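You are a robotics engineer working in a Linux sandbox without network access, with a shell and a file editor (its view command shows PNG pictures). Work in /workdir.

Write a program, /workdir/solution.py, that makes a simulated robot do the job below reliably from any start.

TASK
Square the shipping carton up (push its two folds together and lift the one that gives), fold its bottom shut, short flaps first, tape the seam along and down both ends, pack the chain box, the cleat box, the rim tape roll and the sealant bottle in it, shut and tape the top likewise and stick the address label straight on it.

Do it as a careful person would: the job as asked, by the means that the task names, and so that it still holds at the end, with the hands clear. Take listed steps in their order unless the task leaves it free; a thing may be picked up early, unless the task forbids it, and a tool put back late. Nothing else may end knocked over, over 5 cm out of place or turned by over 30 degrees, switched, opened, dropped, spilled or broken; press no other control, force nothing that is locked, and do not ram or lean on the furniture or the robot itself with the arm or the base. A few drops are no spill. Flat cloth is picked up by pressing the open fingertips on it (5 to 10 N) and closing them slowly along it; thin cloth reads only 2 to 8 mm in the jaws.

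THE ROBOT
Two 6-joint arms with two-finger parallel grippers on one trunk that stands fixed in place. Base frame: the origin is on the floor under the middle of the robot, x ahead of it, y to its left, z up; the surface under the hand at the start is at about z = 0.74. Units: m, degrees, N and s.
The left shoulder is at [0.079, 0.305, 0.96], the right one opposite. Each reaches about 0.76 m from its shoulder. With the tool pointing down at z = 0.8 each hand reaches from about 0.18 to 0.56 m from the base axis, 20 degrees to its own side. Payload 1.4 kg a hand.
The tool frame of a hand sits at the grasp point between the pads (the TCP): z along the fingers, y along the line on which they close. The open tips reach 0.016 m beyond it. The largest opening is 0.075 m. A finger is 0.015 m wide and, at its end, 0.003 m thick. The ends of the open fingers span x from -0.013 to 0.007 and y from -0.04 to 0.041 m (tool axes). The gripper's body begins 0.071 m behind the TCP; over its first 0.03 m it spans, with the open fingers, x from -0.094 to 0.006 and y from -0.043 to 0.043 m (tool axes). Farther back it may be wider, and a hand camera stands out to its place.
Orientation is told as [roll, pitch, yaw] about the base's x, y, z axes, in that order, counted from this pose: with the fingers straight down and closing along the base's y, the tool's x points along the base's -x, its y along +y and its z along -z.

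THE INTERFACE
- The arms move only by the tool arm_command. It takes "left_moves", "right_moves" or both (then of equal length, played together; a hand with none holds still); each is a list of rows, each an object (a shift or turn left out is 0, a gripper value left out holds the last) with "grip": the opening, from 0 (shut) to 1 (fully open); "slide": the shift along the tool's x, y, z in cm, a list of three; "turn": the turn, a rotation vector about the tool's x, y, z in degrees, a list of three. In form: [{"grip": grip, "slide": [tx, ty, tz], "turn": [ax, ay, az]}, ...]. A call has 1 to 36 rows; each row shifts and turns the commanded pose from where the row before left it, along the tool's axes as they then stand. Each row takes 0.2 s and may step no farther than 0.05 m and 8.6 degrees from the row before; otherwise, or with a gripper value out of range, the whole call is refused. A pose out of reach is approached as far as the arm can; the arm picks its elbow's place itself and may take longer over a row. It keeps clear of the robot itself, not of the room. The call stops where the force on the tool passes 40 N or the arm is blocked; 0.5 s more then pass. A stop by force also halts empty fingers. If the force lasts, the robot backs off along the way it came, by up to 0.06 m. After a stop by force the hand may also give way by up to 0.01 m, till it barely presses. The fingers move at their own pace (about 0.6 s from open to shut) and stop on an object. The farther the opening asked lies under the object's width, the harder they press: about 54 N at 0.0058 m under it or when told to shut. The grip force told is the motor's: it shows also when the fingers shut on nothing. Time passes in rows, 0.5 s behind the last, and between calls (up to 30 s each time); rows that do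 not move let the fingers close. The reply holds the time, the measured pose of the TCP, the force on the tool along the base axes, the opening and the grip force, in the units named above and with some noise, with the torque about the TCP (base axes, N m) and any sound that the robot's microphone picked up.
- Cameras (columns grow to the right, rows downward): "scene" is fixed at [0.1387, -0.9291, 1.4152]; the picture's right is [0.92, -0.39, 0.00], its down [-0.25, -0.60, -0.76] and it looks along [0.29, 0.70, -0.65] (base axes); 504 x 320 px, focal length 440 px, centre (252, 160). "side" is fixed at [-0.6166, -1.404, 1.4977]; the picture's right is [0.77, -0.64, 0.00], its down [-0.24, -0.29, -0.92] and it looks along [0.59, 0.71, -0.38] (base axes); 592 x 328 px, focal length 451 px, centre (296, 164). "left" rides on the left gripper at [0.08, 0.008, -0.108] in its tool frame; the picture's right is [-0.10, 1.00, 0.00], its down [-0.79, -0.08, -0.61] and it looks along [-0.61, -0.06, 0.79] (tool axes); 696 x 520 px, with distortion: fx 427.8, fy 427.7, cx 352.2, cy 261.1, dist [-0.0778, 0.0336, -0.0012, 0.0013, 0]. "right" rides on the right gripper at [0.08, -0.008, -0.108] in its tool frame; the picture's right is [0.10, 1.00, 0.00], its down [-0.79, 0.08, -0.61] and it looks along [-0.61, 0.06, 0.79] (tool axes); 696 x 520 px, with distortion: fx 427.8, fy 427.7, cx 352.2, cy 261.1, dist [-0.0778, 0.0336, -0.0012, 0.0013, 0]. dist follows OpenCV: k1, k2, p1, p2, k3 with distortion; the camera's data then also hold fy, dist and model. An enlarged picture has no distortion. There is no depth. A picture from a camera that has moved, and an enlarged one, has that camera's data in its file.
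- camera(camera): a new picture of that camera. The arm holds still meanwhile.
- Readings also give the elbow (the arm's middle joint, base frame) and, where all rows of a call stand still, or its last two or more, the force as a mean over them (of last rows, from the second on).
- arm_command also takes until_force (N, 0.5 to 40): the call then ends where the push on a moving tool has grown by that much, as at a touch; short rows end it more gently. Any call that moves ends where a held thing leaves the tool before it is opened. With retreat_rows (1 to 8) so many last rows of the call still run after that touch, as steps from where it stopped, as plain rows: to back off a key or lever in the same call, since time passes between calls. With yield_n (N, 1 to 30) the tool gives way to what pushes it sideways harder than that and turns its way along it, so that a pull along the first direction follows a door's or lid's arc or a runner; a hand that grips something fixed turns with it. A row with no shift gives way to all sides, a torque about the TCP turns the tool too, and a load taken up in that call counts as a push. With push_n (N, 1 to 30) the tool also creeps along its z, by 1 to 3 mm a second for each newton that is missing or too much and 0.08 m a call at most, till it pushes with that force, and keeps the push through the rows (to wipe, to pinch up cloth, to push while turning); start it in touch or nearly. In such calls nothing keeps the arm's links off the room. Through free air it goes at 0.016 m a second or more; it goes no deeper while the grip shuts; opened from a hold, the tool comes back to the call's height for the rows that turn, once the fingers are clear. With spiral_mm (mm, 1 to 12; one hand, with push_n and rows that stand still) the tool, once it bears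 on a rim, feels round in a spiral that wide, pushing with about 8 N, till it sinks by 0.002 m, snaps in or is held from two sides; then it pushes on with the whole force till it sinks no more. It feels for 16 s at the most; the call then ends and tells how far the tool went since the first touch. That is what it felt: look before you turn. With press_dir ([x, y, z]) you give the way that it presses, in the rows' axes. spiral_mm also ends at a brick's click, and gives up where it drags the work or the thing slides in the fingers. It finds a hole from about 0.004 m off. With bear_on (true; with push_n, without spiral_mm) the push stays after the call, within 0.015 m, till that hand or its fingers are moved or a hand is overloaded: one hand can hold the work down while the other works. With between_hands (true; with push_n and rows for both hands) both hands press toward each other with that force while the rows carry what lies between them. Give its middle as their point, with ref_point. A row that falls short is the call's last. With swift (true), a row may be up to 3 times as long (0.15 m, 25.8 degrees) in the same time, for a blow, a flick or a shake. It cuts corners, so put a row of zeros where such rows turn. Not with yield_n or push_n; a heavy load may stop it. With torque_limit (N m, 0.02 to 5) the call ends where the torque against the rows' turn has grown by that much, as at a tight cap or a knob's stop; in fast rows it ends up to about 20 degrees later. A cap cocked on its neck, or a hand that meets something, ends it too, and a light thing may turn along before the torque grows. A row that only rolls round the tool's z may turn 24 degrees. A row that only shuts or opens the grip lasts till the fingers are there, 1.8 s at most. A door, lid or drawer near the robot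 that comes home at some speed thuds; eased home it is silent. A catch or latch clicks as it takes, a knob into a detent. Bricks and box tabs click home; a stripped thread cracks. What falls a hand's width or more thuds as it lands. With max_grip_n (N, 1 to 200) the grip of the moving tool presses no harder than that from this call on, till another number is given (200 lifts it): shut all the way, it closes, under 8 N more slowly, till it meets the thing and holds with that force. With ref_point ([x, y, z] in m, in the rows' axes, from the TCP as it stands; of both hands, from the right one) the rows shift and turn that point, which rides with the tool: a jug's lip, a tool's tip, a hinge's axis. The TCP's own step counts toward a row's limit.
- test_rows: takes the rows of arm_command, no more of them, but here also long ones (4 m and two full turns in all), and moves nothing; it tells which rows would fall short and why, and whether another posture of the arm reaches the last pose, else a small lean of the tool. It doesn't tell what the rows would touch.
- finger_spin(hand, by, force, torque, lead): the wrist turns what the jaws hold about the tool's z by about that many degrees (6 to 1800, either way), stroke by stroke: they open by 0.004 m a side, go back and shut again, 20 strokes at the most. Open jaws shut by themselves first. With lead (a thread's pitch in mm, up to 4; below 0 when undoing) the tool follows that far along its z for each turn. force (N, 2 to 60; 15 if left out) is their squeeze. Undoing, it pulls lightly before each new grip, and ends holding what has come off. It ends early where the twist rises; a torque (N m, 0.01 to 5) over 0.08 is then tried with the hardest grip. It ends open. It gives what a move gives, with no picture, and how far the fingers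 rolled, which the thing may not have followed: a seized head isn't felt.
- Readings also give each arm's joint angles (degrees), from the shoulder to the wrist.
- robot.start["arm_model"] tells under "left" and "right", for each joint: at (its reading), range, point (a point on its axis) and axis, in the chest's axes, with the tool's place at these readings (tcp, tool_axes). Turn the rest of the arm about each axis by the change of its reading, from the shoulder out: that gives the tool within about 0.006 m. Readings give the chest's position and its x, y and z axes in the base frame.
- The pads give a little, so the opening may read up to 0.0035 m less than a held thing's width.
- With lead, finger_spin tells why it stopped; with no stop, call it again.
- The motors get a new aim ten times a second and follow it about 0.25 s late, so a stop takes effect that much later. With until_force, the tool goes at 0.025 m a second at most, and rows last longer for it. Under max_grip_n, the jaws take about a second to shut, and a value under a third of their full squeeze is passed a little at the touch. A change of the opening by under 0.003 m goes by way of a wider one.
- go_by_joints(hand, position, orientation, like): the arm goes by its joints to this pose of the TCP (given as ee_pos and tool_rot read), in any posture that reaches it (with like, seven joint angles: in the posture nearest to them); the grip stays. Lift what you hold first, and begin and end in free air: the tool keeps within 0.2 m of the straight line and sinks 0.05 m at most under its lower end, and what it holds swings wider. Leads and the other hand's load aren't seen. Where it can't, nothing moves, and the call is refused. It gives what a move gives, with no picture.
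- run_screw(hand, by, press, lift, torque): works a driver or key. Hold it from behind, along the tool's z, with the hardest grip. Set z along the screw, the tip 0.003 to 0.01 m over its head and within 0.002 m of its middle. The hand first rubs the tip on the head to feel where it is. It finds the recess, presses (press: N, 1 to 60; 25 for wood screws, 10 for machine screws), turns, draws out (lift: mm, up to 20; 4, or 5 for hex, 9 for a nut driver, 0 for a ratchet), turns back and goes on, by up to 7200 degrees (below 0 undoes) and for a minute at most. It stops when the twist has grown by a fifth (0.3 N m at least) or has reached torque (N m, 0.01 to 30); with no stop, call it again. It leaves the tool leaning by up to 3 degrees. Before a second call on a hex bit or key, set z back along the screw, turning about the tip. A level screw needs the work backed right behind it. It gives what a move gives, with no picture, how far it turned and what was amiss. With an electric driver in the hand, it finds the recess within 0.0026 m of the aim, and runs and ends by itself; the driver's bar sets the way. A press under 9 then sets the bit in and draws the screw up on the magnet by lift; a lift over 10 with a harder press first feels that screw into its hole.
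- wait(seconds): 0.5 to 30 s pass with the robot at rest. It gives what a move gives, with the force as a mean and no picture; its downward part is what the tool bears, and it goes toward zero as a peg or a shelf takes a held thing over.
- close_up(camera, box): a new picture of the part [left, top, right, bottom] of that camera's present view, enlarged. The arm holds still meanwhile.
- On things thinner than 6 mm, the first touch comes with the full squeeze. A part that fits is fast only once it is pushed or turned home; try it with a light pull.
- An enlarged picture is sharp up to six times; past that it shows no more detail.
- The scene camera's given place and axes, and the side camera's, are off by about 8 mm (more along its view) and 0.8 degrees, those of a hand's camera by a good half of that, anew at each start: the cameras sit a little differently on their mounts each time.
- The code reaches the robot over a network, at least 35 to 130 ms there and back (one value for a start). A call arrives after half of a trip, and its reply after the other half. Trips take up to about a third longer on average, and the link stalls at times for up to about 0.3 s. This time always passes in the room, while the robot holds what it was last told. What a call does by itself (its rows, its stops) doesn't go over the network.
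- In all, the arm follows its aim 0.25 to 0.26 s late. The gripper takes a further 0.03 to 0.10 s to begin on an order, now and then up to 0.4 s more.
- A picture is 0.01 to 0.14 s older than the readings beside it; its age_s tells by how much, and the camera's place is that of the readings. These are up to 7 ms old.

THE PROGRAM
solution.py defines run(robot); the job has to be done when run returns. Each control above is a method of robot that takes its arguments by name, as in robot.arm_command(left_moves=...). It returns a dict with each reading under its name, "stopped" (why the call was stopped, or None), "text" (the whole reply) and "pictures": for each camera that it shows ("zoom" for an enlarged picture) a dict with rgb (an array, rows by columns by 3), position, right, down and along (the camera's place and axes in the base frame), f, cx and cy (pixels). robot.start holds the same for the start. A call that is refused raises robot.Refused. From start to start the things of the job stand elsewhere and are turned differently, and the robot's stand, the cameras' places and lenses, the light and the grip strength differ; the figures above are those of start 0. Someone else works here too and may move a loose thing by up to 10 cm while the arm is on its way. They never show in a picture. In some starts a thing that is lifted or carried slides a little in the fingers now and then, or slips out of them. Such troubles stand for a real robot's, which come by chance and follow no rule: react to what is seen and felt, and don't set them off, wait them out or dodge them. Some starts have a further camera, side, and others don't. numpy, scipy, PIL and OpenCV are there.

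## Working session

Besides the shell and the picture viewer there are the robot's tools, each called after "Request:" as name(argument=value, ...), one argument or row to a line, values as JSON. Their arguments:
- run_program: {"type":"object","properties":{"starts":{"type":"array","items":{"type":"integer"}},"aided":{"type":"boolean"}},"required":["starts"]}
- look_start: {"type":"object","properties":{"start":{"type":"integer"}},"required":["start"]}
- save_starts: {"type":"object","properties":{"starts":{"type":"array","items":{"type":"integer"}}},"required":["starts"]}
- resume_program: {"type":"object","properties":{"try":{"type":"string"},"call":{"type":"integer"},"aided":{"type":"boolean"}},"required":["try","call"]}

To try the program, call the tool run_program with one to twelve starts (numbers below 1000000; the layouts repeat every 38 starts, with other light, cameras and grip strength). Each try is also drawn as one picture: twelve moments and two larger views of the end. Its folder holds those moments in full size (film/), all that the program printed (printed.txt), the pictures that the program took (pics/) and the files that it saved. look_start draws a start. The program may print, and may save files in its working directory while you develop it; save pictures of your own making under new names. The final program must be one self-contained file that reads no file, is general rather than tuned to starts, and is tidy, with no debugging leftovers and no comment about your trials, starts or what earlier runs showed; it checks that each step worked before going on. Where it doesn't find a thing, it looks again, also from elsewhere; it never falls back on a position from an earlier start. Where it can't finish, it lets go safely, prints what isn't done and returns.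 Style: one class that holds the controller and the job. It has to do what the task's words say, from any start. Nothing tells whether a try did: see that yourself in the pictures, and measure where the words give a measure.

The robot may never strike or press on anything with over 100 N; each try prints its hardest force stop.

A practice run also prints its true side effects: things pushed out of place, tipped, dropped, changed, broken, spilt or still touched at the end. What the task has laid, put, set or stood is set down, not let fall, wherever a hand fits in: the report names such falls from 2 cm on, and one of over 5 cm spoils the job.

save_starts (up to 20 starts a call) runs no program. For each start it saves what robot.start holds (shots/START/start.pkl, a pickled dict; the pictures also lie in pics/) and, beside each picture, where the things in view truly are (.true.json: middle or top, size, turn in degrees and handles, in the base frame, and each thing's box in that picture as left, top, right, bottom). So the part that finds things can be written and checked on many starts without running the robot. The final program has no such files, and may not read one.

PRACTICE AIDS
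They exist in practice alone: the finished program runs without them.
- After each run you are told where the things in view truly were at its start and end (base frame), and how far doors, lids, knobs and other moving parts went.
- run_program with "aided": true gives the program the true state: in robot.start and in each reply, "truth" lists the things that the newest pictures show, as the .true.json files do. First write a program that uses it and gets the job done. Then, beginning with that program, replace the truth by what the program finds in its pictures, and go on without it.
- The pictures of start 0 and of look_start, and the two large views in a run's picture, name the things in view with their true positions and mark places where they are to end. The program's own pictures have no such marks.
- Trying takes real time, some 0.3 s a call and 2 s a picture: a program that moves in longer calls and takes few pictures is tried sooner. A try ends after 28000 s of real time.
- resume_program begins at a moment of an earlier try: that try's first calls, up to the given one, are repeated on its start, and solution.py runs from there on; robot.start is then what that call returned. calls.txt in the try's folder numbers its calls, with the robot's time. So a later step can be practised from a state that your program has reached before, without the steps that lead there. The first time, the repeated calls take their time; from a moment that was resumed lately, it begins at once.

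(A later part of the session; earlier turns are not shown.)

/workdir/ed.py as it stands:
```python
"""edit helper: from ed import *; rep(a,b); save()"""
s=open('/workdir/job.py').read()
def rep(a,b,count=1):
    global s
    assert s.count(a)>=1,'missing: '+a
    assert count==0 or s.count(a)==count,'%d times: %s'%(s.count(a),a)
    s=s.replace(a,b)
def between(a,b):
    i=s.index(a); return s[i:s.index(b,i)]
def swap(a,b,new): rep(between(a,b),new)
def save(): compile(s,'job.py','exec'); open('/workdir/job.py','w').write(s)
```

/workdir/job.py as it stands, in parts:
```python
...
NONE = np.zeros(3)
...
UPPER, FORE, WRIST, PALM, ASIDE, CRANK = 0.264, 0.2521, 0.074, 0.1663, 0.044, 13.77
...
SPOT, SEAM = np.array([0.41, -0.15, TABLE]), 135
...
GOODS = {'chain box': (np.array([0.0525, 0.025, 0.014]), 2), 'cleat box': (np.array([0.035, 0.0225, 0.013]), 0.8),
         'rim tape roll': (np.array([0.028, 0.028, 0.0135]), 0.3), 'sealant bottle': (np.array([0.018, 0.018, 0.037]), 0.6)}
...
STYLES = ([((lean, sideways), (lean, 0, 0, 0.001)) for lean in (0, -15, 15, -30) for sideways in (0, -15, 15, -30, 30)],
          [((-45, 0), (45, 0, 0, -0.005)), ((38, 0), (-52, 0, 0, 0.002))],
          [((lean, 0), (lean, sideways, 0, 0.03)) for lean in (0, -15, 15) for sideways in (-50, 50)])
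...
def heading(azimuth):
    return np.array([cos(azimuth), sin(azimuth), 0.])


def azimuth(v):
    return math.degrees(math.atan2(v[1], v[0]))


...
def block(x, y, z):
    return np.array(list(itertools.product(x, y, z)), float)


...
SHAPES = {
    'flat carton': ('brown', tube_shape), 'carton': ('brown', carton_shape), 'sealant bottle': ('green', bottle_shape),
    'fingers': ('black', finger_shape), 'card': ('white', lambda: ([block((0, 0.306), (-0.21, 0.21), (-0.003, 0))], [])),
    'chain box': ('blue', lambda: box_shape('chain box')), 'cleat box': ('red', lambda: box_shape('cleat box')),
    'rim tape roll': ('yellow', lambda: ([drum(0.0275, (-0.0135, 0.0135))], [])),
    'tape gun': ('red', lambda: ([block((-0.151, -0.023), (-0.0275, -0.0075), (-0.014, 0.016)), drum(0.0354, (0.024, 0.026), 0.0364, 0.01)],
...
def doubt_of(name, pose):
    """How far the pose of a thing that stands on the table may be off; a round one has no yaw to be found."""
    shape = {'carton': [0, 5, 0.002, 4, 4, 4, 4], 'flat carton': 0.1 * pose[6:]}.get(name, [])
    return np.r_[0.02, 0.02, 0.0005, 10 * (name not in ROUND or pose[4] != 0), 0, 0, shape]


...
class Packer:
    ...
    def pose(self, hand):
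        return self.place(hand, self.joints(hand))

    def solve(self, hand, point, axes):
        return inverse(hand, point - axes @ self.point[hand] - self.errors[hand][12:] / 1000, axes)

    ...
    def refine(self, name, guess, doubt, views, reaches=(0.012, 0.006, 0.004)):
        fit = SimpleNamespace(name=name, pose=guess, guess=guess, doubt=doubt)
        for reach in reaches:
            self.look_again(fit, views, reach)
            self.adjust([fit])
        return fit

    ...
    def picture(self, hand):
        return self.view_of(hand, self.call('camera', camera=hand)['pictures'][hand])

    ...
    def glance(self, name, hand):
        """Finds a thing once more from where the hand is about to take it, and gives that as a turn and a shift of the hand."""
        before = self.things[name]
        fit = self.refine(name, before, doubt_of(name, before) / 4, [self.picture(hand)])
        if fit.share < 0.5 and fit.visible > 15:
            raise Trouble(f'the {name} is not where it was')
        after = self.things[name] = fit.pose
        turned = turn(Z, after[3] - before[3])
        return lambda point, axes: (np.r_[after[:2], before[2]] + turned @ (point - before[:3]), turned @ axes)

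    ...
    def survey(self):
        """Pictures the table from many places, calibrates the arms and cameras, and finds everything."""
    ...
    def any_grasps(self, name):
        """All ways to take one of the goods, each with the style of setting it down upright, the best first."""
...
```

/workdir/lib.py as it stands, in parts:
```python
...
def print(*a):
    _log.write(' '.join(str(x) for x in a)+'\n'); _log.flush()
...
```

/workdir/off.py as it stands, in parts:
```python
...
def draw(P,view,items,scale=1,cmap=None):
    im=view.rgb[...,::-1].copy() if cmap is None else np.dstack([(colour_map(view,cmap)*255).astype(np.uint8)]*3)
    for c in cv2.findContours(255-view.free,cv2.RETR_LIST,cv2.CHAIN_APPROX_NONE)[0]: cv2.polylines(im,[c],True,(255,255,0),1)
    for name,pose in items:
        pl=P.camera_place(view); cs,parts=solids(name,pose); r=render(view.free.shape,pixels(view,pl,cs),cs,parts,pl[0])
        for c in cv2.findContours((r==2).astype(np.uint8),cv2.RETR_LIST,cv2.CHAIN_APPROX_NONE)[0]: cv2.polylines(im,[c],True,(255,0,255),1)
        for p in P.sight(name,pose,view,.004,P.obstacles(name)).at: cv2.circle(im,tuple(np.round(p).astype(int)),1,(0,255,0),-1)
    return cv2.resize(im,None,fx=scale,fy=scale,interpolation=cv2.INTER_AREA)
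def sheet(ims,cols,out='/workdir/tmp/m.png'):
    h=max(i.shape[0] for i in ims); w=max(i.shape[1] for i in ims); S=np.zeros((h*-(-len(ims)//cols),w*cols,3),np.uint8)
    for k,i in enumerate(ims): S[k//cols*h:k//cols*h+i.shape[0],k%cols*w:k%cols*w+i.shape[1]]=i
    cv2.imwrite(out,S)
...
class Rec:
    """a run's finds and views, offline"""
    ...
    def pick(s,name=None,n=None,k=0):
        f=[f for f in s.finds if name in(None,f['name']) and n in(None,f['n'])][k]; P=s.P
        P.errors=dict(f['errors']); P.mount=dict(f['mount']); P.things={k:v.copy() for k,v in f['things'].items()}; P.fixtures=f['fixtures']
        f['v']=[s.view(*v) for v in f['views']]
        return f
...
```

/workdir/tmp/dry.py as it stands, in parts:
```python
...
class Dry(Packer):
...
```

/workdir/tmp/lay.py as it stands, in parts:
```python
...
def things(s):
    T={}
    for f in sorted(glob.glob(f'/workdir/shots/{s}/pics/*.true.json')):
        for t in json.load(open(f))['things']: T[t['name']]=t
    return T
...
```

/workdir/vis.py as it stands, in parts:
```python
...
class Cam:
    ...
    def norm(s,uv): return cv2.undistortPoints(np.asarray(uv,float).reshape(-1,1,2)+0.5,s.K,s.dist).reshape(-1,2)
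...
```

```bash
cd /workdir && cat > tmp/g65.py <<'EOF'
from off import *
R=Rec('077_start65'); ims=[]
for n in (397,445,468):
    f=R.pick('chain box',n); v=f['v'][0]; pose=f['guesses'][0]
    ims.append(draw(R.P,v,[('chain box',pose)],.6))
for n in (397,445,468):
    f=R.pick('chain box',n); v=f['v'][0]; pose=f['guesses'][0]
    ims.append(draw(R.P,v,[('chain box',pose)],.6,SHAPES['chain box'][0]))
sheet(ims,3)
EOF
./py tmp/g65.py; grep -n -A12 '\[468\] glance' runs/077_start65/trace.txt | cut -c1-200;  sed -n 720,945p job.py
```

```text
251:   [468] glance chain box 1v 0.56/50 u2.2 [391 221 754] 286  err [-6 -5 0] 0.4
252-   [469] take:666 |r [388 218 776] e[-3 -3 4] a1 F[0 0 -1] w68
253-   [470] take:667 |r [390 220 773] e[-1 -2 0] a1 F[1 0 -2] w68
254-   [471] take:667 |r [391 222 772] e[0 1 -1] a1 F[0 0 -1] w68
255-   [472] take:668 |r [396 229 769] e[5 7 18] a3 F[1 2 -5] w68
256-   !! TROUBLE ['pack:1501', 'set_aside:1461', 'take:676']
257-   [473] at |l [49 578 980] e[-1 -2 0] a0 F[0 0 0] w75 |r [398 238 779] e[6 16 28] a5 F[1 2 -5]
258-        fB=90 lB=90 fT=1 lT=0 lW=88 ([463, -103, 795], -45.0, 90)
259-Trying to pack the chain box: the chain box is not in the jaws as it should be
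260-   [474] let_go:1839 |l [49 577 978] e[0 -1 -1] a0 F[0 0 1] w75 |r [395 234 776] e[-2 -4 -3] a0 F[0 0 0]
261-   [475] back_off:1834 |r [389 210 803] e[-3 -3 -7] a1 F[0 -1 1]
262-   [476] back_off:1834 |r [388 209 853] e[-4 -4 -8] a1 F[0 -1 1]
263-gave up

    def camera_place(self, view, errors=None):
        errors = self.errors[view.camera] if errors is None else errors
        if view.joints is None:
            return view.position + errors[6:9] / 1000, spin(errors[9:12]) @ view.axes
        _, _, tcp, axes = forward(view.camera, view.joints + errors[:6])
        return tcp + errors[12:] / 1000 + axes @ (view.position + errors[6:9] / 1000), axes @ spin(errors[9:12]) @ view.axes

    def view_of(self, camera, picture):
        """A picture made ready for measuring: its lens, its place, what the robot hides in it and its colours."""
        view = SimpleNamespace(
            camera=camera, rgb=picture['rgb'], position=np.array(picture['position']), joints=None,
            axes=Rotation.from_matrix(np.column_stack([picture[k] for k in ('right', 'down', 'along')])).as_matrix(),
            focal=np.array([picture['f'], picture.get('fy', picture['f'])]), centre=np.array([picture['cx'], picture['cy']]) - 0.5,
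            distortion=picture.get('dist', [0] * 4)[:4], free=np.full(picture['rgb'].shape[:2], 255, np.uint8))
        if camera in HANDS:
            tcp, axes = self.read_pose(camera)
            view.position, view.axes = (view.position - tcp) @ axes + self.mount[camera], axes.T @ view.axes
            for part in finger_shape(self.opening(camera))[0]:
                paint(view.free, pixels(view, (view.position, view.axes), part), 0)
            view.joints, view.free = inverse(camera, tcp, axes)[0], cv2.erode(view.free, np.ones((9, 9)))
            view.free[round(len(view.free) * 0.77):] = 0
        place = self.camera_place(view)
        rim = np.array([place[1] @ heading(a) for a in range(0, 360, 45)])
        for hand in set(HANDS) - {camera}:
            q = self.joints(hand)
            balls = self.balls(hand, q, hand_balls(self.opening(hand)))
            for group in *np.split(balls, [15, 30, 42, 46, 51, 53]), *np.split(pillar(hand, q)[[0, 1, 1, -1]], 2):
                group = group[(group[:, :3] - place[0]) @ place[1][:, 2] > 0.02]
                if len(group):
                    paint(view.free, pixels(view, place, (group[:, None, :3] + (group[:, 3, None, None] + 0.008) * rim).reshape(-1, 3)), 0)
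        logs = np.log(cv2.GaussianBlur(view.rgb.astype(np.float32), (0, 0), 0.7) + 5)
        tint = np.array([logs[..., 0] - logs[..., 1], logs[..., 2] - logs[..., 1]])
        grey = (np.hypot(*tint) < 0.27) & (view.free > 0) & (logs[..., 1] > 3.7) & (logs.max(2) < 5.5)
        view.tint = (tint - np.median(tint[:, grey], axis=1)[:, None, None] if grey.any() else tint).astype(np.float16)
        spots = pixels(view, place, block(np.arange(0.32, 0.58, 0.005), np.arange(-0.6, 0.5, 0.005), [TABLE]))[None]
        table = sample(view.rgb, spots)[sample(grey.astype(np.uint8), spots) > 0]
        view.brightness = float(np.median(table if len(table) > 50 else view.rgb))
        return view

    def search(self, name, guess, views, reach, turns):
        """The pose near a guess, shifted within reach and turned, at which the thing's colours match the views best."""
        corners = solids(name, guess)[0]
        size = np.linalg.norm(corners - guess[:3], axis=1).max()
        cell = max(size / 25, 0.003)
        height, half = (corners[:, 2].max() * 2 + corners[:, 2].min()) / 3, int((size * 1.5 + 0.02) / cell)
        steps = np.arange(-half - int(reach / cell), half + int(reach / cell) + 1) * cell
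        plane = block(guess[0] + steps, guess[1] + steps, [height]).reshape(len(steps), -1, 3)
        scores, witnesses = np.zeros((len(turns), len(steps) - 2 * half, len(steps) - 2 * half)), 2
        shapes = [solids(name, np.r_[guess[:3], guess[3] + by, guess[4:]]) for by in turns]
        for view in views:
            place = self.camera_place(view)
            spots = pixels(view, place, plane)
            free = sample(view.free, spots) > 200
            seen = (sample(colour_map(view, SHAPES[name][0]), spots) - 0.3) * free
            witnesses = witnesses + cv2.blur(free.astype(np.float32), (half, half))[half:-half, half:-half]
            for score, (corners, parts) in zip(scores, shapes if free.any() else []):
                rays = corners - place[0]
                shadow = place[0] + rays * (height - place[0][2]) / np.minimum(rays[:, 2:], -0.02)
                image = render((2 * half + 1,) * 2, (shadow - guess[:3])[:, 1::-1] / cell + half, corners, parts, place[0])
                inside = (image == 2).astype(np.float32)
                around = np.maximum(cv2.dilate(inside, np.ones((7, 7))), image == 1) - inside
                weights = inside / max(inside.sum(), 1) - 0.8 * around / max(around.sum(), 1)
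                score += cv2.matchTemplate(seen.astype(np.float32), weights.astype(np.float32), cv2.TM_CCORR)
        k, i, j = np.unravel_index((scores / witnesses).argmax(), scores.shape)
        return np.r_[guess[0] + steps[i + half], guess[1] + steps[j + half], guess[2], guess[3] + turns[k], guess[4:]]

    def search_card(self, guess, views, reach):
        """The pose near a guess at which the leaning card's foot and sides stand out best."""
        steps, turns, scores = np.arange(-reach, reach, 0.01), range(-15, 16, 5), 0
        places = guess[:3] + block(steps, steps, [0])
        for view, (out, sign) in itertools.product(views, ((-0.009, 1), (0.009, -1))):
            white = (colour_map(view, 'white') - 0.5) * (view.free > 0)
            rim = np.vstack([block([-out], np.linspace(-0.2, 0.2, 8), [0]), block((0.02, 0.06, 0.1, 0.14), (0.21 + out, -0.21 - out), [0])])
            rims = np.vstack([rim @ axes_of(np.r_[NONE, by, guess[4:]]).T for by in turns])
            scores = scores + sign * sample(white, pixels(view, self.camera_place(view), places[:, None] + rims))
        i, k = divmod(scores.reshape(-1, len(rim)).sum(1).argmax(), len(turns))
        return np.r_[places[i], turns[k], guess[4:]]

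    def sight(self, name, pose, view, reach, boxes):
        """Finds the thing's outline in a view, within reach (metres) of where this pose would put it and not behind the boxes."""
        place = self.camera_place(view)
        corners, parts = solids(name, pose)
        spots = pixels(view, place, corners)
        scale = view.focal[0] / np.linalg.norm(pose[:3] - place[0])
        image = render(view.free.shape, spots, corners, parts, place[0])
        pieces = [(0, 1, 0.5)]
        for a, b, _ in (part for part in parts if part[2]):
            hull = a + cv2.convexHull(spots[a:b].astype(np.float32), returnPoints=False)[:, 0]
            for i, j in zip(hull, np.roll(hull, -1)):
                count = int(min(np.linalg.norm(spots[j] - spots[i]) / 7 + 0.7, 60))
                pieces += [(i, j, (k + 0.5) / count) for k in range(count)]
        first, second, share = (np.array(column) for column in zip(*pieces))
        mix = np.zeros((len(share), len(corners)))
        mix[range(len(share)), first], mix[range(len(share)), second] = 1 - share, share
        at, normals = pixels(view, place, mix @ corners), (spots[second] - spots[first]) @ [[0, -1], [1, 0]]
        normals /= np.linalg.norm(normals, axis=1, keepdims=True) + 1e-9
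        span = max(reach * scale, 2.5)
        steps = np.arange(-int(2 * span) - 4, int(2 * span) + 5) / 2
        lines = at[:, None] + normals[:, None] * steps[:, None]
        shown = sample(image, at[:, None] + normals[:, None] * [[-1.5], [2]]) == 2
        free = sample(view.free, lines) > 250
        visible = shown[:, 0] & ~shown[:, 1] & free[:, np.abs(steps) <= 3].all(1)
        if boxes and visible.any():
            visible[visible] = ~hidden(mix[visible] @ corners, place[0], boxes)
        if not visible.any():
            return SimpleNamespace(view=view, at=[], visible=0)
        slope = -gaussian_filter1d(sample(colour_map(view, SHAPES[name][0]), lines), 2, axis=1, order=1, mode='nearest')
        slope *= cv2.erode(free.astype(np.uint8), np.ones((1, 7))) * (np.abs(steps) <= span)
        best = np.clip((slope * np.exp(-0.5 * (steps / span) ** 2)).argmax(1), 2, len(steps) - 3)
        peak = np.take_along_axis(slope, best[:, None] + np.arange(-2, 3), 1).clip(1e-9) ** 2
        found = visible & (peak[:, 2] > 0.035 ** 2)
        at = at + normals * (steps[best] + peak @ np.arange(-2, 3) / peak.sum(1) / 2)[:, None]
        return SimpleNamespace(view=view, place=place, mix=mix[found], at=at[found], normals=normals[found], visible=visible.sum(),
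                               noise=max(span / 5, 0.001 * scale, 0.7))

    def adjust(self, fits, cameras=()):
        """Fits the poses of things, and the models of these cameras, to the outlines seen; notes how sure and how good each fit is."""
        def misses(values):
            *poses, rest = np.split(values, ends)
            errors = dict(zip(cameras, rest.reshape(-1, 15)))
            places = {key: self.camera_place(view, errors[view.camera]) for key, view in views.items() if view.camera in errors}
            shapes = [solids(fit.name, pose)[0] for fit, pose in zip(fits, poses)]
            return [np.concatenate([NONE[:0], *(((pixels(s.view, places.get(id(s.view), s.place), s.mix @ corners) - s.at) * s.normals).sum(1)
                                                / s.noise for s in fit.sights if len(s.at))]) for fit, corners in zip(fits, shapes)]

        views, ends = {id(s.view): s.view for fit in fits for s in fit.sights}, np.cumsum([len(fit.pose) for fit in fits])
        values = np.concatenate([fit.pose for fit in fits] + [self.errors[camera] for camera in cameras])
        usual = np.concatenate([fit.guess for fit in fits] + [np.zeros(15 * len(cameras))])
        spread = np.concatenate([fit.doubt for fit in fits] + [ARM_DOUBT if camera in HANDS else FIXED_DOUBT for camera in cameras])
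        units = np.diag(spread)[spread > 0]
        for lenience in (30, 8, 3, 1.5) if cameras and len(fits) == 1 else (3, 1.5):
            miss = np.concatenate(misses(values))
            slopes = np.array([np.concatenate(misses(values + 0.001 * u)) - miss for u in units]) / 0.001
            weights = 0.25 / (1 + (miss / lenience) ** 2) ** 2
            spreads = np.linalg.inv(slopes * weights @ slopes.T + np.eye(len(units)))
            values = values - spreads @ (slopes @ (weights * miss) + (values - usual)[spread > 0] / spread[spread > 0]) @ units
        self.errors.update(zip(cameras, values[ends[-1]:].reshape(-1, 15)))
        for fit, pose, unsure, miss in zip(fits, np.split(values, ends), np.split(np.diag(units.T @ spreads @ units) ** 0.5, ends), misses(values)):
            fit.pose, fit.unsure, fit.visible = pose, max(unsure[:2]), sum(s.visible for s in fit.sights)
            fit.share = (np.abs(miss) < 3).sum() / max(fit.visible, 12)

    def look_again(self, fit, views, reach):
        boxes = self.obstacles(fit.name) if fit.name != 'fingers' else None
        fit.sights = [self.sight(fit.name, fit.pose, view, reach, boxes) for view in views]

    def refine(self, name, guess, doubt, views, reaches=(0.012, 0.006, 0.004)):
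        fit = SimpleNamespace(name=name, pose=guess, guess=guess, doubt=doubt)
        for reach in reaches:
            self.look_again(fit, views, reach)
            self.adjust([fit])
        return fit

    def find_fingers(self, hand, picture):
        """Works out from where its own fingers show how a hand's camera sits on its mount."""
        view = self.view_of(hand, picture)
        view.joints, view.free[:round(len(view.free) * 0.74)] = None, 255
        fit = self.refine('fingers', np.r_[np.zeros(6), self.opening(hand)], np.r_[[0.005] * 3, np.zeros(4)], [view],
                          (0.015, 0.012, 0.006, 0.003, 0.002, 0.001))
        self.mount[hand] = -fit.pose[:3]

    def calibrate(self, pose, views):
        """Works out from views of the flat carton how the arms and cameras differ from what they tell."""
        flat = SimpleNamespace(name='flat carton', pose=pose, guess=pose, doubt=np.array([0.05, 0.05, 0, 10, 0, 0, 0]), sights=[])
        for view in views:
            own = self.search(flat.name, pose, [view], 0.06, range(-10, 11, 2))
            own = self.refine(flat.name, own, np.array([0.02, 0.02, 0.01, 3, 3, 3, 0]), [view], (0.02, 0.012, 0.006, 0.003))
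            flat.sights += own.sights * bool(own.share > 0.55)
        self.adjust([flat], tuple(self.errors))
        self.look_again(flat, views, 0.005)
        self.adjust([flat], tuple(self.errors))
        return flat

    def recalibrate(self, views):
        """Makes the models of the arms and cameras agree on all things in these views."""
        fits = [SimpleNamespace(name=name, pose=pose, guess=pose, doubt=doubt_of(name, pose)) for name, pose in self.things.items()]
        for reach in (0.008, 0.005, 0.004):
            for fit in fits:
                self.look_again(fit, views, reach)
            self.adjust(fits, tuple(self.errors))
        self.things = {fit.name: fit.pose for fit in fits}
        self.goal = {hand: (*self.pose(hand), NONE) for hand in HANDS}

    # ---- looking for things ----

    def picture(self, hand):
        return self.view_of(hand, self.call('camera', camera=hand)['pictures'][hand])

    def overviews(self, points):
        """Enlarged pictures of these points from the fixed cameras."""
        views = []
        for camera in sorted(set(self.lenses) - set(HANDS)):
            lens = self.lenses[camera]
            spots, size = pixels(lens, self.camera_place(lens), points), np.array(lens.free.shape[::-1])
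            if ((spots > 0) & (spots < size)).all(1).any():
                half = size * np.clip(1.25 * max(np.ptp(spots, axis=0) / size), 0.2, 1) / 2
                middle = np.clip((spots.max(0) + spots.min(0)) / 2, half, size - half)
                box = np.r_[middle - half, middle + half].round().astype(int).tolist()
                views.append(self.view_of(camera, self.call('close_up', camera=camera, box=box)['pictures']['zoom']))
        return views

    def peer(self, hand, points, others=(), but=None):
        """Pictures these points from a place that is clear of everything and unlike those of the other views."""
        lens, body, other = self.lenses[hand], self.body(hand, SPAN), self.other_arm(hand)
        boxes, screens, middle = self.obstacles(), self.obstacles(but), (points.max(0) + points.min(0)) / 2
        now, taken = self.solve(hand, *self.goal[hand][:2])[0], [view.joints for view in others if view.camera == hand]
        near, options = 0.17 + 0.4 * np.linalg.norm(np.ptp(points, axis=0)), []
        for slant, bearing, roll, tilt, distance in self.random.uniform([0, 0, 0, 8, near], [60, 360, 360, 22, near + 0.15], (1500, 5)):
            ray = heading(bearing) * sin(slant) - Z * cos(slant)
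            eye, camera = middle - ray * distance, frame(ray, heading(roll)) @ turn(X, -tilt)
            axes = camera @ lens.axes.T
            pose = eye + axes @ (self.point[hand] - lens.position), axes
            q, margin = self.solve(hand, *pose)
            if margin > 10:
                shown = (sample(lens.free, pixels(lens, (eye, camera), points)[None]) > 0).mean()
                novelty = min([70, *(np.linalg.norm((q - old) * SWAY ** 0.5) for old in taken)])
                options.append((shown + 0.008 * novelty - 0.0015 * np.linalg.norm((q - now) * SWAY), q, pose, eye))
        best = None, -np.inf
        for worth, q, pose, eye in sorted(options, key=lambda option: -option[0]):
            if worth > best[1] and self.room(hand, q, body, boxes, other) > 0.045:
                worth -= hidden(points + Z * 0.005, eye, screens).mean() + (ball_gap(np.linspace([*middle, 0.03], [*eye, 0], 12), other) < 0)
                best = max(best, (pose, worth), key=lambda option: option[1])
        if best[0] is None:
            return []
        self.travel(hand, *best[0], grip=1)
        return [self.picture(hand)]
```

View /workdir/tmp/m.png

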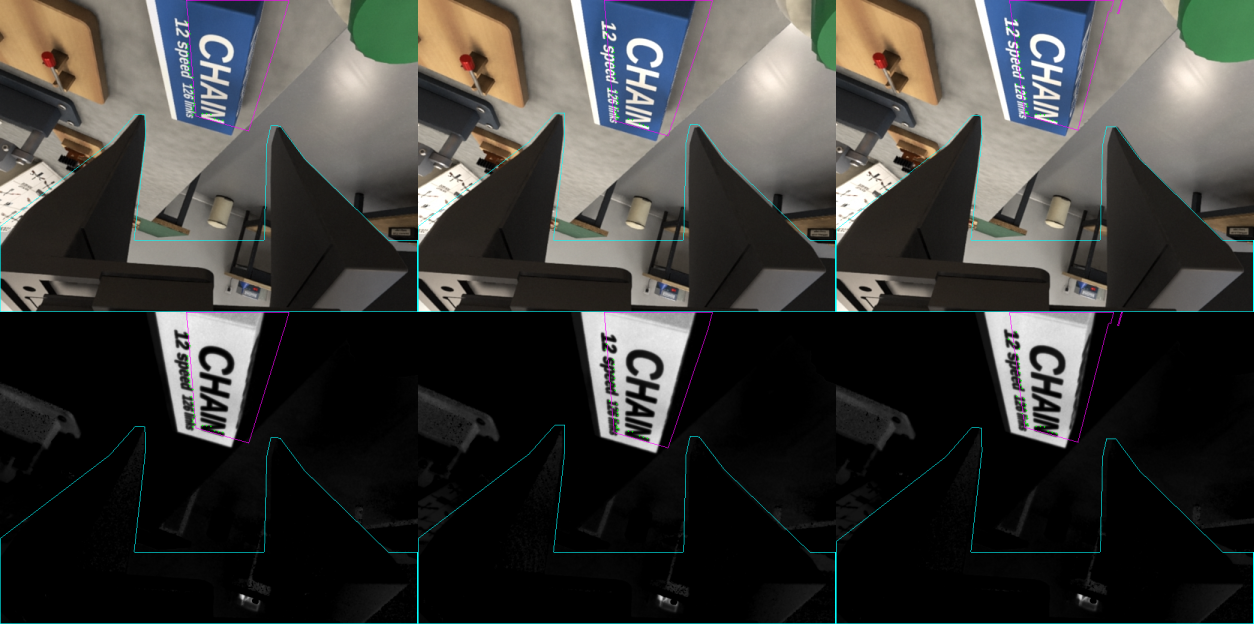

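```bash
cd /workdir && cat > e1.py <<'EOF'
from ed import *
rep('''        before = self.things[name]
        fit = self.refine(name, before, doubt_of(name, before) / 4, [self.picture(hand)])
''','''        before, views = self.things[name], [self.picture(hand)]
        fit = max((self.refine(name, before + np.r_[by, np.zeros(len(before) - 3)], doubt_of(name, before) / 4, views)
                   for by in block((-0.009, 0, 0.009), (-0.009, 0, 0.009), [0])),
                  key=lambda fit: fit.share - 15 * np.linalg.norm(fit.pose[:2] - before[:2]) - 0.02 * (fit.guess != before).any())
''')
save()
EOF
python3 e1.py; grep -n 'glance(' job.py; cat > tmp/gl.py <<'EOF'
from off import *
import re
for run in sys.argv[1:]:
    R=Rec(run); out=[]
    for n,name in re.findall(r'\[(\d+)\] glance (.*?) 1v',open(R.d+'/log.txt').read()):
        try: f=R.pick(name,int(n))
        except Exception as e: continue
        P=R.P; before=f['guesses'][0]; views=f['v']
        old=P.refine(name,before,doubt_of(name,before)/4,views)
        new=max((P.refine(name, before + np.r_[by, np.zeros(len(before) - 3)], doubt_of(name, before) / 4, views) for by in block((-0.009, 0, 0.009), (-0.009, 0, 0.009), [0])), key=lambda fit: fit.share - 15 * np.linalg.norm(fit.pose[:2] - before[:2]) - 0.02 * (fit.guess != before).any())
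        d=np.linalg.norm(new.pose[:2]-old.pose[:2])*1000
        out.append('%s%.0f'%(name[:3],old.share*100)+('>%.0f d%s (old %s) n%s'%(new.share*100,np.round(1000*(new.pose[:2]-before[:2])),np.round(1000*(old.pose[:2]-before[:2])),n) if d>1 else ''))
    print(run,*out)
EOF
(./py tmp/gl.py 077_start{65,58,60,67,69,77} > tmp/o1.txt & ./py tmp/gl.py 077_start{81,83,85,93} 074_start{40,41} > tmp/o2.txt; wait); cat tmp/o1.txt tmp/o2.txt
```

```text
666:        point, axes = grasp.pose = self.glance(grasp.name, hand)(*grasp.pose)
1012:    def glance(self, name, hand):
1782:        shifted = self.glance('address label', 'left')
077_start65 sea94 tap100 cha46>86 d[16. -0.] (old [ 2. -4.]) n397 cha36>89 d[13. -5.] (old [-1. -4.]) n421 cha34>90 d[11. -6.] (old [-3. 11.]) n445 cha56
077_start58 cle96 sea94 tap100 cha97 cha100 cle95 cle91 rim97 rim100 sea94 sea92 tap100 add99
077_start60 cha99 rim95 sea91 tap100 cha91 cha100 cle91 rim100 sea94 sea92 tap100 add100
077_start67 sea98 cle94 tap100 cha93 cha100 cle94 cle92 rim100
077_start69 sea89 cle97 tap100 cha97 cha100 cle92 rim97 rim100 sea91 tap100 add79
077_start77 sea82 rim99 tap100 cha95 cha100 cle93 rim98 rim100 sea77 sea88 tap100 add99
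077_start81 cle95 sea82 rim100 tap99 cha98 cha98 cha100 cle92 cle92 rim100 sea97 tap100 add100
077_start83 sea95 cle89 tap99 cha99 cha100 cle88 cle93 rim97 rim95 sea94 tap100 add97
077_start85 cha97 rim95 sea89 tap100 cha97 cha100 cle95 cle96 rim97 rim100 sea98 sea85 tap100 add82
077_start93 cha98 cle94 sea100 tap100 cha97 cha100 cle93 rim100 rim100 sea98 sea94 tap100 add97
074_start40 sea80 tap100 tap100 cha99 cha98 cha100 cle6 cle97 cle91 rim98 rim100 sea97 tap100 tap100 add100
074_start41 cle94 tap100 tap100 tap100 cha98 cha100 cle94 cle96 rim100 rim100 rim0
```

```bash
cd /workdir && cat > tmp/g65.py <<'EOF'
from off import *
R=Rec('077_start65')
for n in (397,468):
    f=R.pick('chain box',n); P=R.P; before=f['guesses'][0]; name='chain box'
    for by in block((-0.012, 0, 0.012), (-0.012, 0, 0.012), [0]):
        fit=P.refine(name, before + np.r_[by, np.zeros(len(before) - 3)], doubt_of(name, before) / 4, f['v'])
        print(n,by[:2],'%.2f/%d'%(fit.share,fit.visible),np.round(1000*(fit.pose[:2]-before[:2])),'%.1f'%(fit.pose[3]-before[3]))
EOF
./py tmp/g65.py; sed -n 272,282p job.py; sed -n 296,316p job.py
```

```text
397 [-0.012 -0.012] 0.12/58 [-15. -10.] -0.2
397 [-0.012  0.   ] 0.23/57 [-14.   4.] 1.3
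397 [-0.012  0.012] 0.15/74 [-14.  12.] 0.2
397 [ 0.    -0.012] 0.45/65 [ 3. -8.] 0.0
397 [0. 0.] 0.46/65 [ 2. -4.] -0.0
397 [0.    0.012] 0.46/71 [-3. 15.] -0.6
397 [ 0.012 -0.012] 0.87/75 [ 19. -12.] 0.8
397 [0.012 0.   ] 0.86/76 [16. -0.] 0.8
397 [0.012 0.012] 0.93/74 [10. 19.] 0.4
468 [-0.012 -0.012] 0.23/61 [-12. -10.] 1.5
468 [-0.012  0.   ] 0.23/64 [-16.   6.] 0.5
468 [-0.012  0.012] 0.46/67 [-6. 14.] -0.2
468 [ 0.    -0.012] 0.59/51 [ 0. -8.] 0.4
468 [0. 0.] 0.56/50 [-1. -4.] 0.5
468 [0.    0.012] 0.51/61 [-5. 14.] 0.5
468 [ 0.012 -0.012] 0.71/75 [ 18. -13.] -1.1
468 [0.012 0.   ] 0.70/79 [14. -1.] -1.2
468 [0.012 0.012] 0.68/106 [10. 18.] -1.2
    return parts, []


def box_shape(name):
    """One of the boxes, which have a white stripe along an edge of their top."""
    x, y, z = np.outer(GOODS[name][0] - [0, 0.0007, 0.0012], (-1, 1))
    stripe = y[0] + 0.004
    return [block(x, (stripe, y[1]), z), block(x, (y[0], y[0] + 0.0003), z)], [block(x, (y[0], stripe), (z[1], z[1] + 0.0003))]


def bottle_shape():
    'flat carton': ('brown', tube_shape), 'carton': ('brown', carton_shape), 'sealant bottle': ('green', bottle_shape),
    'fingers': ('black', finger_shape), 'card': ('white', lambda: ([block((0, 0.306), (-0.21, 0.21), (-0.003, 0))], [])),
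    'chain box': ('blue', lambda: box_shape('chain box')), 'cleat box': ('red', lambda: box_shape('cleat box')),
    'rim tape roll': ('yellow', lambda: ([drum(0.0275, (-0.0135, 0.0135))], [])),
    'tape gun': ('red', lambda: ([block((-0.151, -0.023), (-0.0275, -0.0075), (-0.014, 0.016)), drum(0.0354, (0.024, 0.026), 0.0364, 0.01)],
                                 [drum(0.055, (-0.025, 0.024), 0.0364, 0.01)])),
    'address label': ('white', lambda: ([LABEL], [block((-0.06, 0.06), (-0.034, 0.084), (-0.075, 0))])),
    'loose label': ('white', lambda: ([LABEL], []))}


def axes_of(pose):
    """A pose is x, y, z, yaw, pitch and roll, and then whatever else the thing's shape depends on."""
    return spin(Z * pose[3]) @ spin(Y * pose[4]) @ spin(X * pose[5])


def doubt_of(name, pose):
    """How far the pose of a thing that stands on the table may be off; a round one has no yaw to be found."""
    shape = {'carton': [0, 5, 0.002, 4, 4, 4, 4], 'flat carton': 0.1 * pose[6:]}.get(name, [])
    return np.r_[0.02, 0.02, 0.0005, 10 * (name not in ROUND or pose[4] != 0), 0, 0, shape]
```

```bash
cd /workdir && cat > e1.py <<'EOF'
from ed import *
swap('''        before, views = self.things[name], [self.picture(hand)]
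''','''        if fit.share < 0.5 and fit.visible > 15:''','''        before, views, aside = self.things[name], [self.picture(hand)], 0.012 * heading(azimuth(self.goal[hand][1][:, 1]))
        fit, *others = (self.refine(name, before + np.r_[aside * way, NONE], doubt_of(name, before) / 4, views) for way in (0, 1, -1))
        fit = max([fit, *(other for other in others if other.share > fit.share + 0.1)], key=lambda fit: fit.share)
''')
save()
EOF
python3 e1.py; sed -n '/def glance/,/def check_unmoved/p' job.py; grep -n "take(\|name=" job.py
```

```text
    def glance(self, name, hand):
        """Finds a thing once more from where the hand is about to take it, and gives that as a turn and a shift of the hand."""
        before, views, aside = self.things[name], [self.picture(hand)], 0.012 * heading(azimuth(self.goal[hand][1][:, 1]))
        fit, *others = (self.refine(name, before + np.r_[aside * way, NONE], doubt_of(name, before) / 4, views) for way in (0, 1, -1))
        fit = max([fit, *(other for other in others if other.share > fit.share + 0.1)], key=lambda fit: fit.share)
        if fit.share < 0.5 and fit.visible > 15:
            raise Trouble(f'the {name} is not where it was')
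        after = self.things[name] = fit.pose
        turned = turn(Z, after[3] - before[3])
        return lambda point, axes: (np.r_[after[:2], before[2]] + turned @ (point - before[:3]), turned @ axes)

    def check_unmoved(self, name):
660:    def take(self, grasp):
867:        fit = SimpleNamespace(name=name, pose=guess, guess=guess, doubt=doubt)
883:        flat = SimpleNamespace(name='flat carton', pose=pose, guess=pose, doubt=np.array([0.05, 0.05, 0, 10, 0, 0, 0]), sights=[])
895:        fits = [SimpleNamespace(name=name, pose=pose, guess=pose, doubt=doubt_of(name, pose)) for name, pose in self.things.items()]
1430:        return SimpleNamespace(hand=hand, name=name, worth=worth, pose=(at, axes), home=None, way=-Z * 0.05, width=width, opening=opening,
1471:                self.take(grasp)
1517:            self.take(grasp)
1532:        return SimpleNamespace(hand='right', name='tape gun', worth=worth, pose=(at, axes), home=None, way=way, width=0.022, opening=opening,
1562:            self.take(grasp)
1572:                self.take(grasp)
```

```bash
cd /workdir && grep -A40 '== 10 ' runs/077_start67/log.txt | cut -c1-190 | head -30; cat tmp/dry.py | head -70
```

```text
== 10 pack the rim tape roll [call 525, t 1119, real 1157, cpu 83]
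   [532] found carton 4v 0.92/480 u0.4 [402 -157 742] 133 [-2 0 0 -1 -1 2] err [1 0 0] 0.9
   [537] found rim tape roll 3v 1.00/73 u0.5 [648 -32 753] 0  err [0 2 0] 0.0
   take left rim tape roll [648, -32, 748] open 66 worth -6.9
   [540] glance rim tape roll 1v 1.00/72 u0.5 [647 -32 753] 0  err [-1 2 0] 0.0
   !! TROUBLE ['pack:1501', 'set_aside:1461', 'take:669', 'grip:569', 'act:530']
   [547] at |l [649 -32 747] e[0 0 0] a0 F[-1 0 -1] |r [48 -577 978] e[0 0 0] a0 F[0 0 1] w75
        bB=90 fB=90 lB=90 rB=90 fT=1 rT=-0 rW=87 ([460, -99, 795], -48.0, 90)
Trying to pack the rim tape roll: the arms stopped: stopped in row 1 (left hand): the force on the tool passed its limit at 40 N (the readings are from after the stop); the commanded pose is
   resync left None
   resync right None
   [563] found carton 4v 0.92/473 u0.3 [403 -154 742] 133 [-3 0 1 -2 1 0] err [1 3 0] 0.6
   [568] found rim tape roll 3v 1.00/64 u0.7 [685 -39 753] 0  err [0 0 0] 0.0
   take right rim tape roll [685, -39, 751] open 74 worth -66.5
   !! TROUBLE ['pack:1501', 'set_aside:1461', 'take:662', 'travel:637']
   [570] at |l [50 582 980] e[0 2 0] a0 F[0 0 0] w75 |r [50 -579 980] e[0 1 0] a0 F[0 0 0] w75
         ([460, -99, 795], -48.0, 90)
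Trying to pack the rim tape roll: the right arm cannot reach far enough
   [578] found carton 4v 0.94/453 u0.4 [400 -157 742] 132 [-2 -2 -2 0 1 2] err [0 -1 0] -0.2
   [583] found rim tape roll 3v 1.00/83 u0.5 [685 -40 753] 0  err [0 0 0] 0.0
   take right rim tape roll [685, -40, 751] open 74 worth -65.5
   !! TROUBLE ['pack:1501', 'set_aside:1461', 'take:662', 'travel:637']
   [585] at |l [51 580 979] e[1 0 -1] a0 F[0 0 1] w75 |r [48 -579 981] e[-2 1 1] a0 F[0 0 0] w75
         ([460, -99, 795], -48.0, 90)
Trying to pack the rim tape roll: the right arm cannot reach far enough
   [592] found carton 4v 0.88/551 u0.5 [401 -156 742] 132 [-3 -1 0 -2 -1 2] err [0 1 0] 0.2
   [597] found rim tape roll 3v 1.00/86 u0.5 [684 -40 753] 0  err [-1 -1 0] 0.0
   take right rim tape roll [684, -40, 751] open 74 worth -63.8
   !! TROUBLE ['pack:1501', 'set_aside:1461', 'take:662', 'travel:637']
   [598] at |l [51 582 980] e[1 2 0] a0 F[0 0 0] w75 |r [50 -577 980] e[0 3 0] a0 F[0 0 0] w75
from off import *
import job,traceback
SC=pickle.load(open('tmp/scene.pkl','rb'))
def shift_of(st):
    g=SC[st]['gun']; d=np.round((g[:2]-[.505,-.58])/.05)*.05
    return np.r_[{16:(0,0),24:(-.05,-.05)}.get(st,d),0]
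class Dry(Packer):
    def __init__(s,st):
        S=pickle.load(open(f'shots/{st}/start.pkl','rb')); s.st=st
        super().__init__(SimpleNamespace(start=S,Refused=ValueError)); s.reading=dict(S); s.notes={}; s.title=''; s.carries=[]; s.rows=0; s.wid=None
        s.lenses={c:s.view_of(c,S['pictures'][c]) for c in HANDS}
    def call(s,control,**kw):
        s.heard+='rip'
        for h in HANDS:
            p,R=s.goal[h][:2]; s.reading[h+'_ee_pos']=p-R@s.point[h]; s.reading[h+'_tool_rot']=Rotation.from_matrix(R@DOWN).as_euler('xyz',degrees=True)
            for r in kw.get(h+'_moves',[]):
                if 'grip' in r: s.reading[h+'_grip_width']=max(r['grip']*.075,s.wid or 0); assert 0<=r['grip']<=1,r
        s.rows+=max(len(kw.get(h+'_moves',[])) for h in HANDS)+2.5
        s.reading['t']=s.rows*.2; s.reading['stopped']=None; s.reading['text']=''; return s.reading
    def grip(s,h,o,*a):
        f=sys._getframe(1); s.wid=f.f_locals['grasp'].width if f.f_code.co_name=='take' else 0
        super().grip(h,o,*a); s.wid=None
    def note(s,k,v,lim):
        if v<lim and v<s.notes.get((s.title,k),99): s.notes[s.title,k]=v
    def aim(s,h,p,R,F):
        f=sys._getframe(2)
        while f.f_code.co_name in('go','shift','move','<dictcomp>','push','roll','lead','unrolls','hop','settle'): f=f.f_back
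        q,m=s.solve(h,p,R); s.note(h[0]+"J%d@%s"%(1+np.minimum(q-LOW,HIGH-q).argmin(),f.f_code.co_name),m,2)
        L,b=s.levers(h,q); s.note(h[0]+'trail',-np.abs(np.degrees((L@F+b)/STIFFNESS)).max(),-13.5)
        balls=s.balls(h,q,s.body(h))
        for k,pose in s.things.items():
            if 'carton' in k or k==s.target: continue
            s.note(h[0]+'-'+k.split()[-1 if 'tape' in k else 0]+'@%d'%f.f_lineno,box_gaps(balls,stack(bounds(k,pose))).min()*1000,2)
        return super().aim(h,p,R,F)
    target=None
    def picture(s,h): return SimpleNamespace(camera=h,joints=s.joints(h))
    def overviews(s,p): return []
    def find(s,name,views,guesses,*a):
        s.things[name]=guesses[0].copy(); s.target=name; s.lost.discard(name)
        if name=='carton':
            for k,pose in s.things.items():
                if k!='carton':
                    cs=solids('carton',guesses[0])[0]; cs=np.vstack([cs,(cs[:,None]+cs[None]).reshape(-1,3)/2])
                    s.note('carton-'+k,box_gaps(np.insert(cs,3,0,axis=1),stack(bounds(k,pose))).min()*1000,12)
        return True
    def check_unmoved(s,n): pass
    def taped(s): return True
    def sight_roller(s): s.travel('right',*s.gun_at(-.117,.04,15)); return np.zeros(3)
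    def shows_inside(s,n): return np.linalg.norm((s.things[n]-s.things['carton'][:6])[:2])<.1
    def glance(s,n,h): return lambda p,R:(p,R)
    def nudge(s,f,by): s.carries.append('nudge%+.2f'%by); super().nudge(f,by)
    def joints(s,h): return inverse(h,*s.read_pose(h))[0]
    def take(s,g): s.target=g.name; super().take(g)
    def put(s,h,point,axes,over=.06,*a):
        g=s.held[h]; s.target=g.name
        s.carries.append(h[0]+g.name[:2]+('' if over>.1 else '%.0f'%(wrap(azimuth(axes[:,1])+90-s.gun_home[3])) if g.name=='tape gun' else '(%.2f,%.2f)'%tuple(point[:2]))); super().put(h,point,axes,over,*a)
    def survey(s):
        T=things(s.st); d=shift_of(s.st); c=T['shipping carton']
        s.things={'flat carton':np.r_[c['centre'][:2],TABLE,c['yaw'],0,0,2],'card':np.r_[d+[.6825,-.24,TABLE],0,-60,0],'tape gun':SC[s.st]['gun']}
        for k in (*GOODS,'address label'): s.things[k]=np.r_[T[k]['centre'],T[k]['yaw'],0,0]
        s.fixtures+=bounds('card',s.things['card']+np.r_[Y*.72,NONE]); s.front=.25+d[0]; s.gun_home=s.things['tape gun']
        cells=block(np.arange(0,1,CELL),np.arange(-.8,.8,CELL),[TABLE]).reshape(200,-1,3)-d
        bad=((abs(cells[...,0]-.5)<.055)&(abs(cells[...,1]-.345)<.065))|((cells[...,1]>.43)&(cells[...,0]>.42))
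        s.bare=cv2.distanceTransform((~bad).astype(np.uint8),cv2.DIST_L2,5)*CELL
        f=s.things['flat carton']; u,v=heading(f[3]),heading(f[3]+90); gaps=[]
        for th in (90,135):
            pts=np.array([f[:3]-u*.105+v*b+(u*cos(th)+Z*sin(th))*a for a in np.linspace(0,.15,16) for b in np.linspace(-.128,.128,15)])
            gaps.append(box_gaps(np.insert(pts,3,0,axis=1),stack(bounds('address label',s.things['address label']))).min()*1000)
    last=99
    def steps(s): return super().steps()[:s.last+1]
```

```bash
cd /workdir && sed -n 70,100p tmp/dry.py; cat > tmp/far.py <<'EOF'
from dry import *
import job
for st in range(38):
    D=Dry(st); D.survey(); del D.things['flat carton']; D.things['carton']=np.r_[SPOT,SEAM,0,0,.002,0,0,0,0,0,0]; out=[]
    for g in GOODS:
        pose=D.things[g]
        if pose[0]<.54: continue
        res=[]
        for leans,sides in (((0,-15,15,-30),(0,-15,15,-30,30)),((0,-15,15,-30,-45),(0,-15,15,-30,30,-42,42))):
            job.STYLES[0][:]=[((l,s),(l,0,0,.001)) for l in leans for s in sides]
            w,sty=D.any_grasps(g)[0]; q,m=D.solve(w.hand,*w.pose); res.append('%s %.1f lean%d bend%.0f'%(w.hand[0],w.worth,sty[0],q[2]-CRANK))
        print(st,g,np.round(pose[:2],2),'%.0f'%pose[3],'|',*res)
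EOF
./py tmp/far.py
```

```text
    def steps(s): return super().steps()[:s.last+1]
    def attempt(s,title,step):
        s.title=''.join(w[0] for w in title.split()) if len(title)>16 else title
        try: step(); return True
        except Trouble as e: s.notes[s.title,str(e)+str([f.lineno for f in traceback.extract_tb(e.__traceback__)[1:]])]=0; return False
if __name__=='__main__':
    job.print=lambda *a:None; Dry.last=int(sys.argv.pop(1))
    for st in map(int,sys.argv[1:]):
        t=time.time(); D=Dry(st); D.run()
        print(st,'%.0fs cpu %.0fs sim'%(time.time()-t,D.rows*.2),' '.join(D.carries),'|','; '.join('%s:%s %.0f'%(*k,v) for k,v in D.notes.items()),flush=True)
3 sealant bottle [0.62 0.27] 111 | l 5.2 lean-30 bend47 l 5.2 lean-30 bend47
8 chain box [0.58 0.16] -153 | l 5.2 lean-30 bend55 l 5.2 lean-30 bend55
8 cleat box [0.57 0.28] -98 | l 4.5 lean0 bend68 l 4.5 lean0 bend68
8 rim tape roll [0.57 0.04] 7 | l 5.2 lean-30 bend42 l 5.2 lean-30 bend42
13 rim tape roll [0.58 0.05] -43 | l 5.2 lean-30 bend49 l 5.2 lean-30 bend49
14 rim tape roll [ 0.6  -0.07] -75 | r 4.1 lean15 bend47 l 4.9 lean-45 bend37
15 rim tape roll [0.59 0.02] -159 | l 4.9 lean-30 bend38 l 4.9 lean-30 bend38
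17 sealant bottle [ 0.57 -0.1 ] -32 | r 5.2 lean-30 bend46 r 5.2 lean-30 bend46
18 rim tape roll [ 0.55 -0.05] -70 | r 4.5 lean0 bend50 l 4.9 lean-45 bend60
23 rim tape roll [0.55 0.02] -80 | l 5.2 lean-30 bend57 l 5.2 lean-30 bend57
25 rim tape roll [ 0.55 -0.07] 179 | r 5.2 lean-30 bend46 r 5.2 lean-30 bend46
26 rim tape roll [0.62 0.07] 144 | l 4.1 lean15 bend38 l 4.9 lean-45 bend62
27 cleat box [ 0.57 -0.04] 148 | r 4.1 lean-15 bend39 r 4.1 lean-15 bend39
28 rim tape roll [ 0.57 -0.07] 72 | r 4.5 lean0 bend44 r 4.5 lean0 bend44
29 rim tape roll [ 0.65 -0.03] -148 | r -5.2 lean0 bend32 r 4.9 lean-45 bend43
32 chain box [0.56 0.  ] 5 | r 4.5 lean-30 bend38 r 4.5 lean-30 bend38
33 sealant bottle [0.59 0.  ] -75 | l 3.8 lean-30 bend41 l 4.9 lean-45 bend64
37 rim tape roll [ 0.6  -0.03] -8 | r 3.8 lean-30 bend41 l 4.9 lean-45 bend42
```

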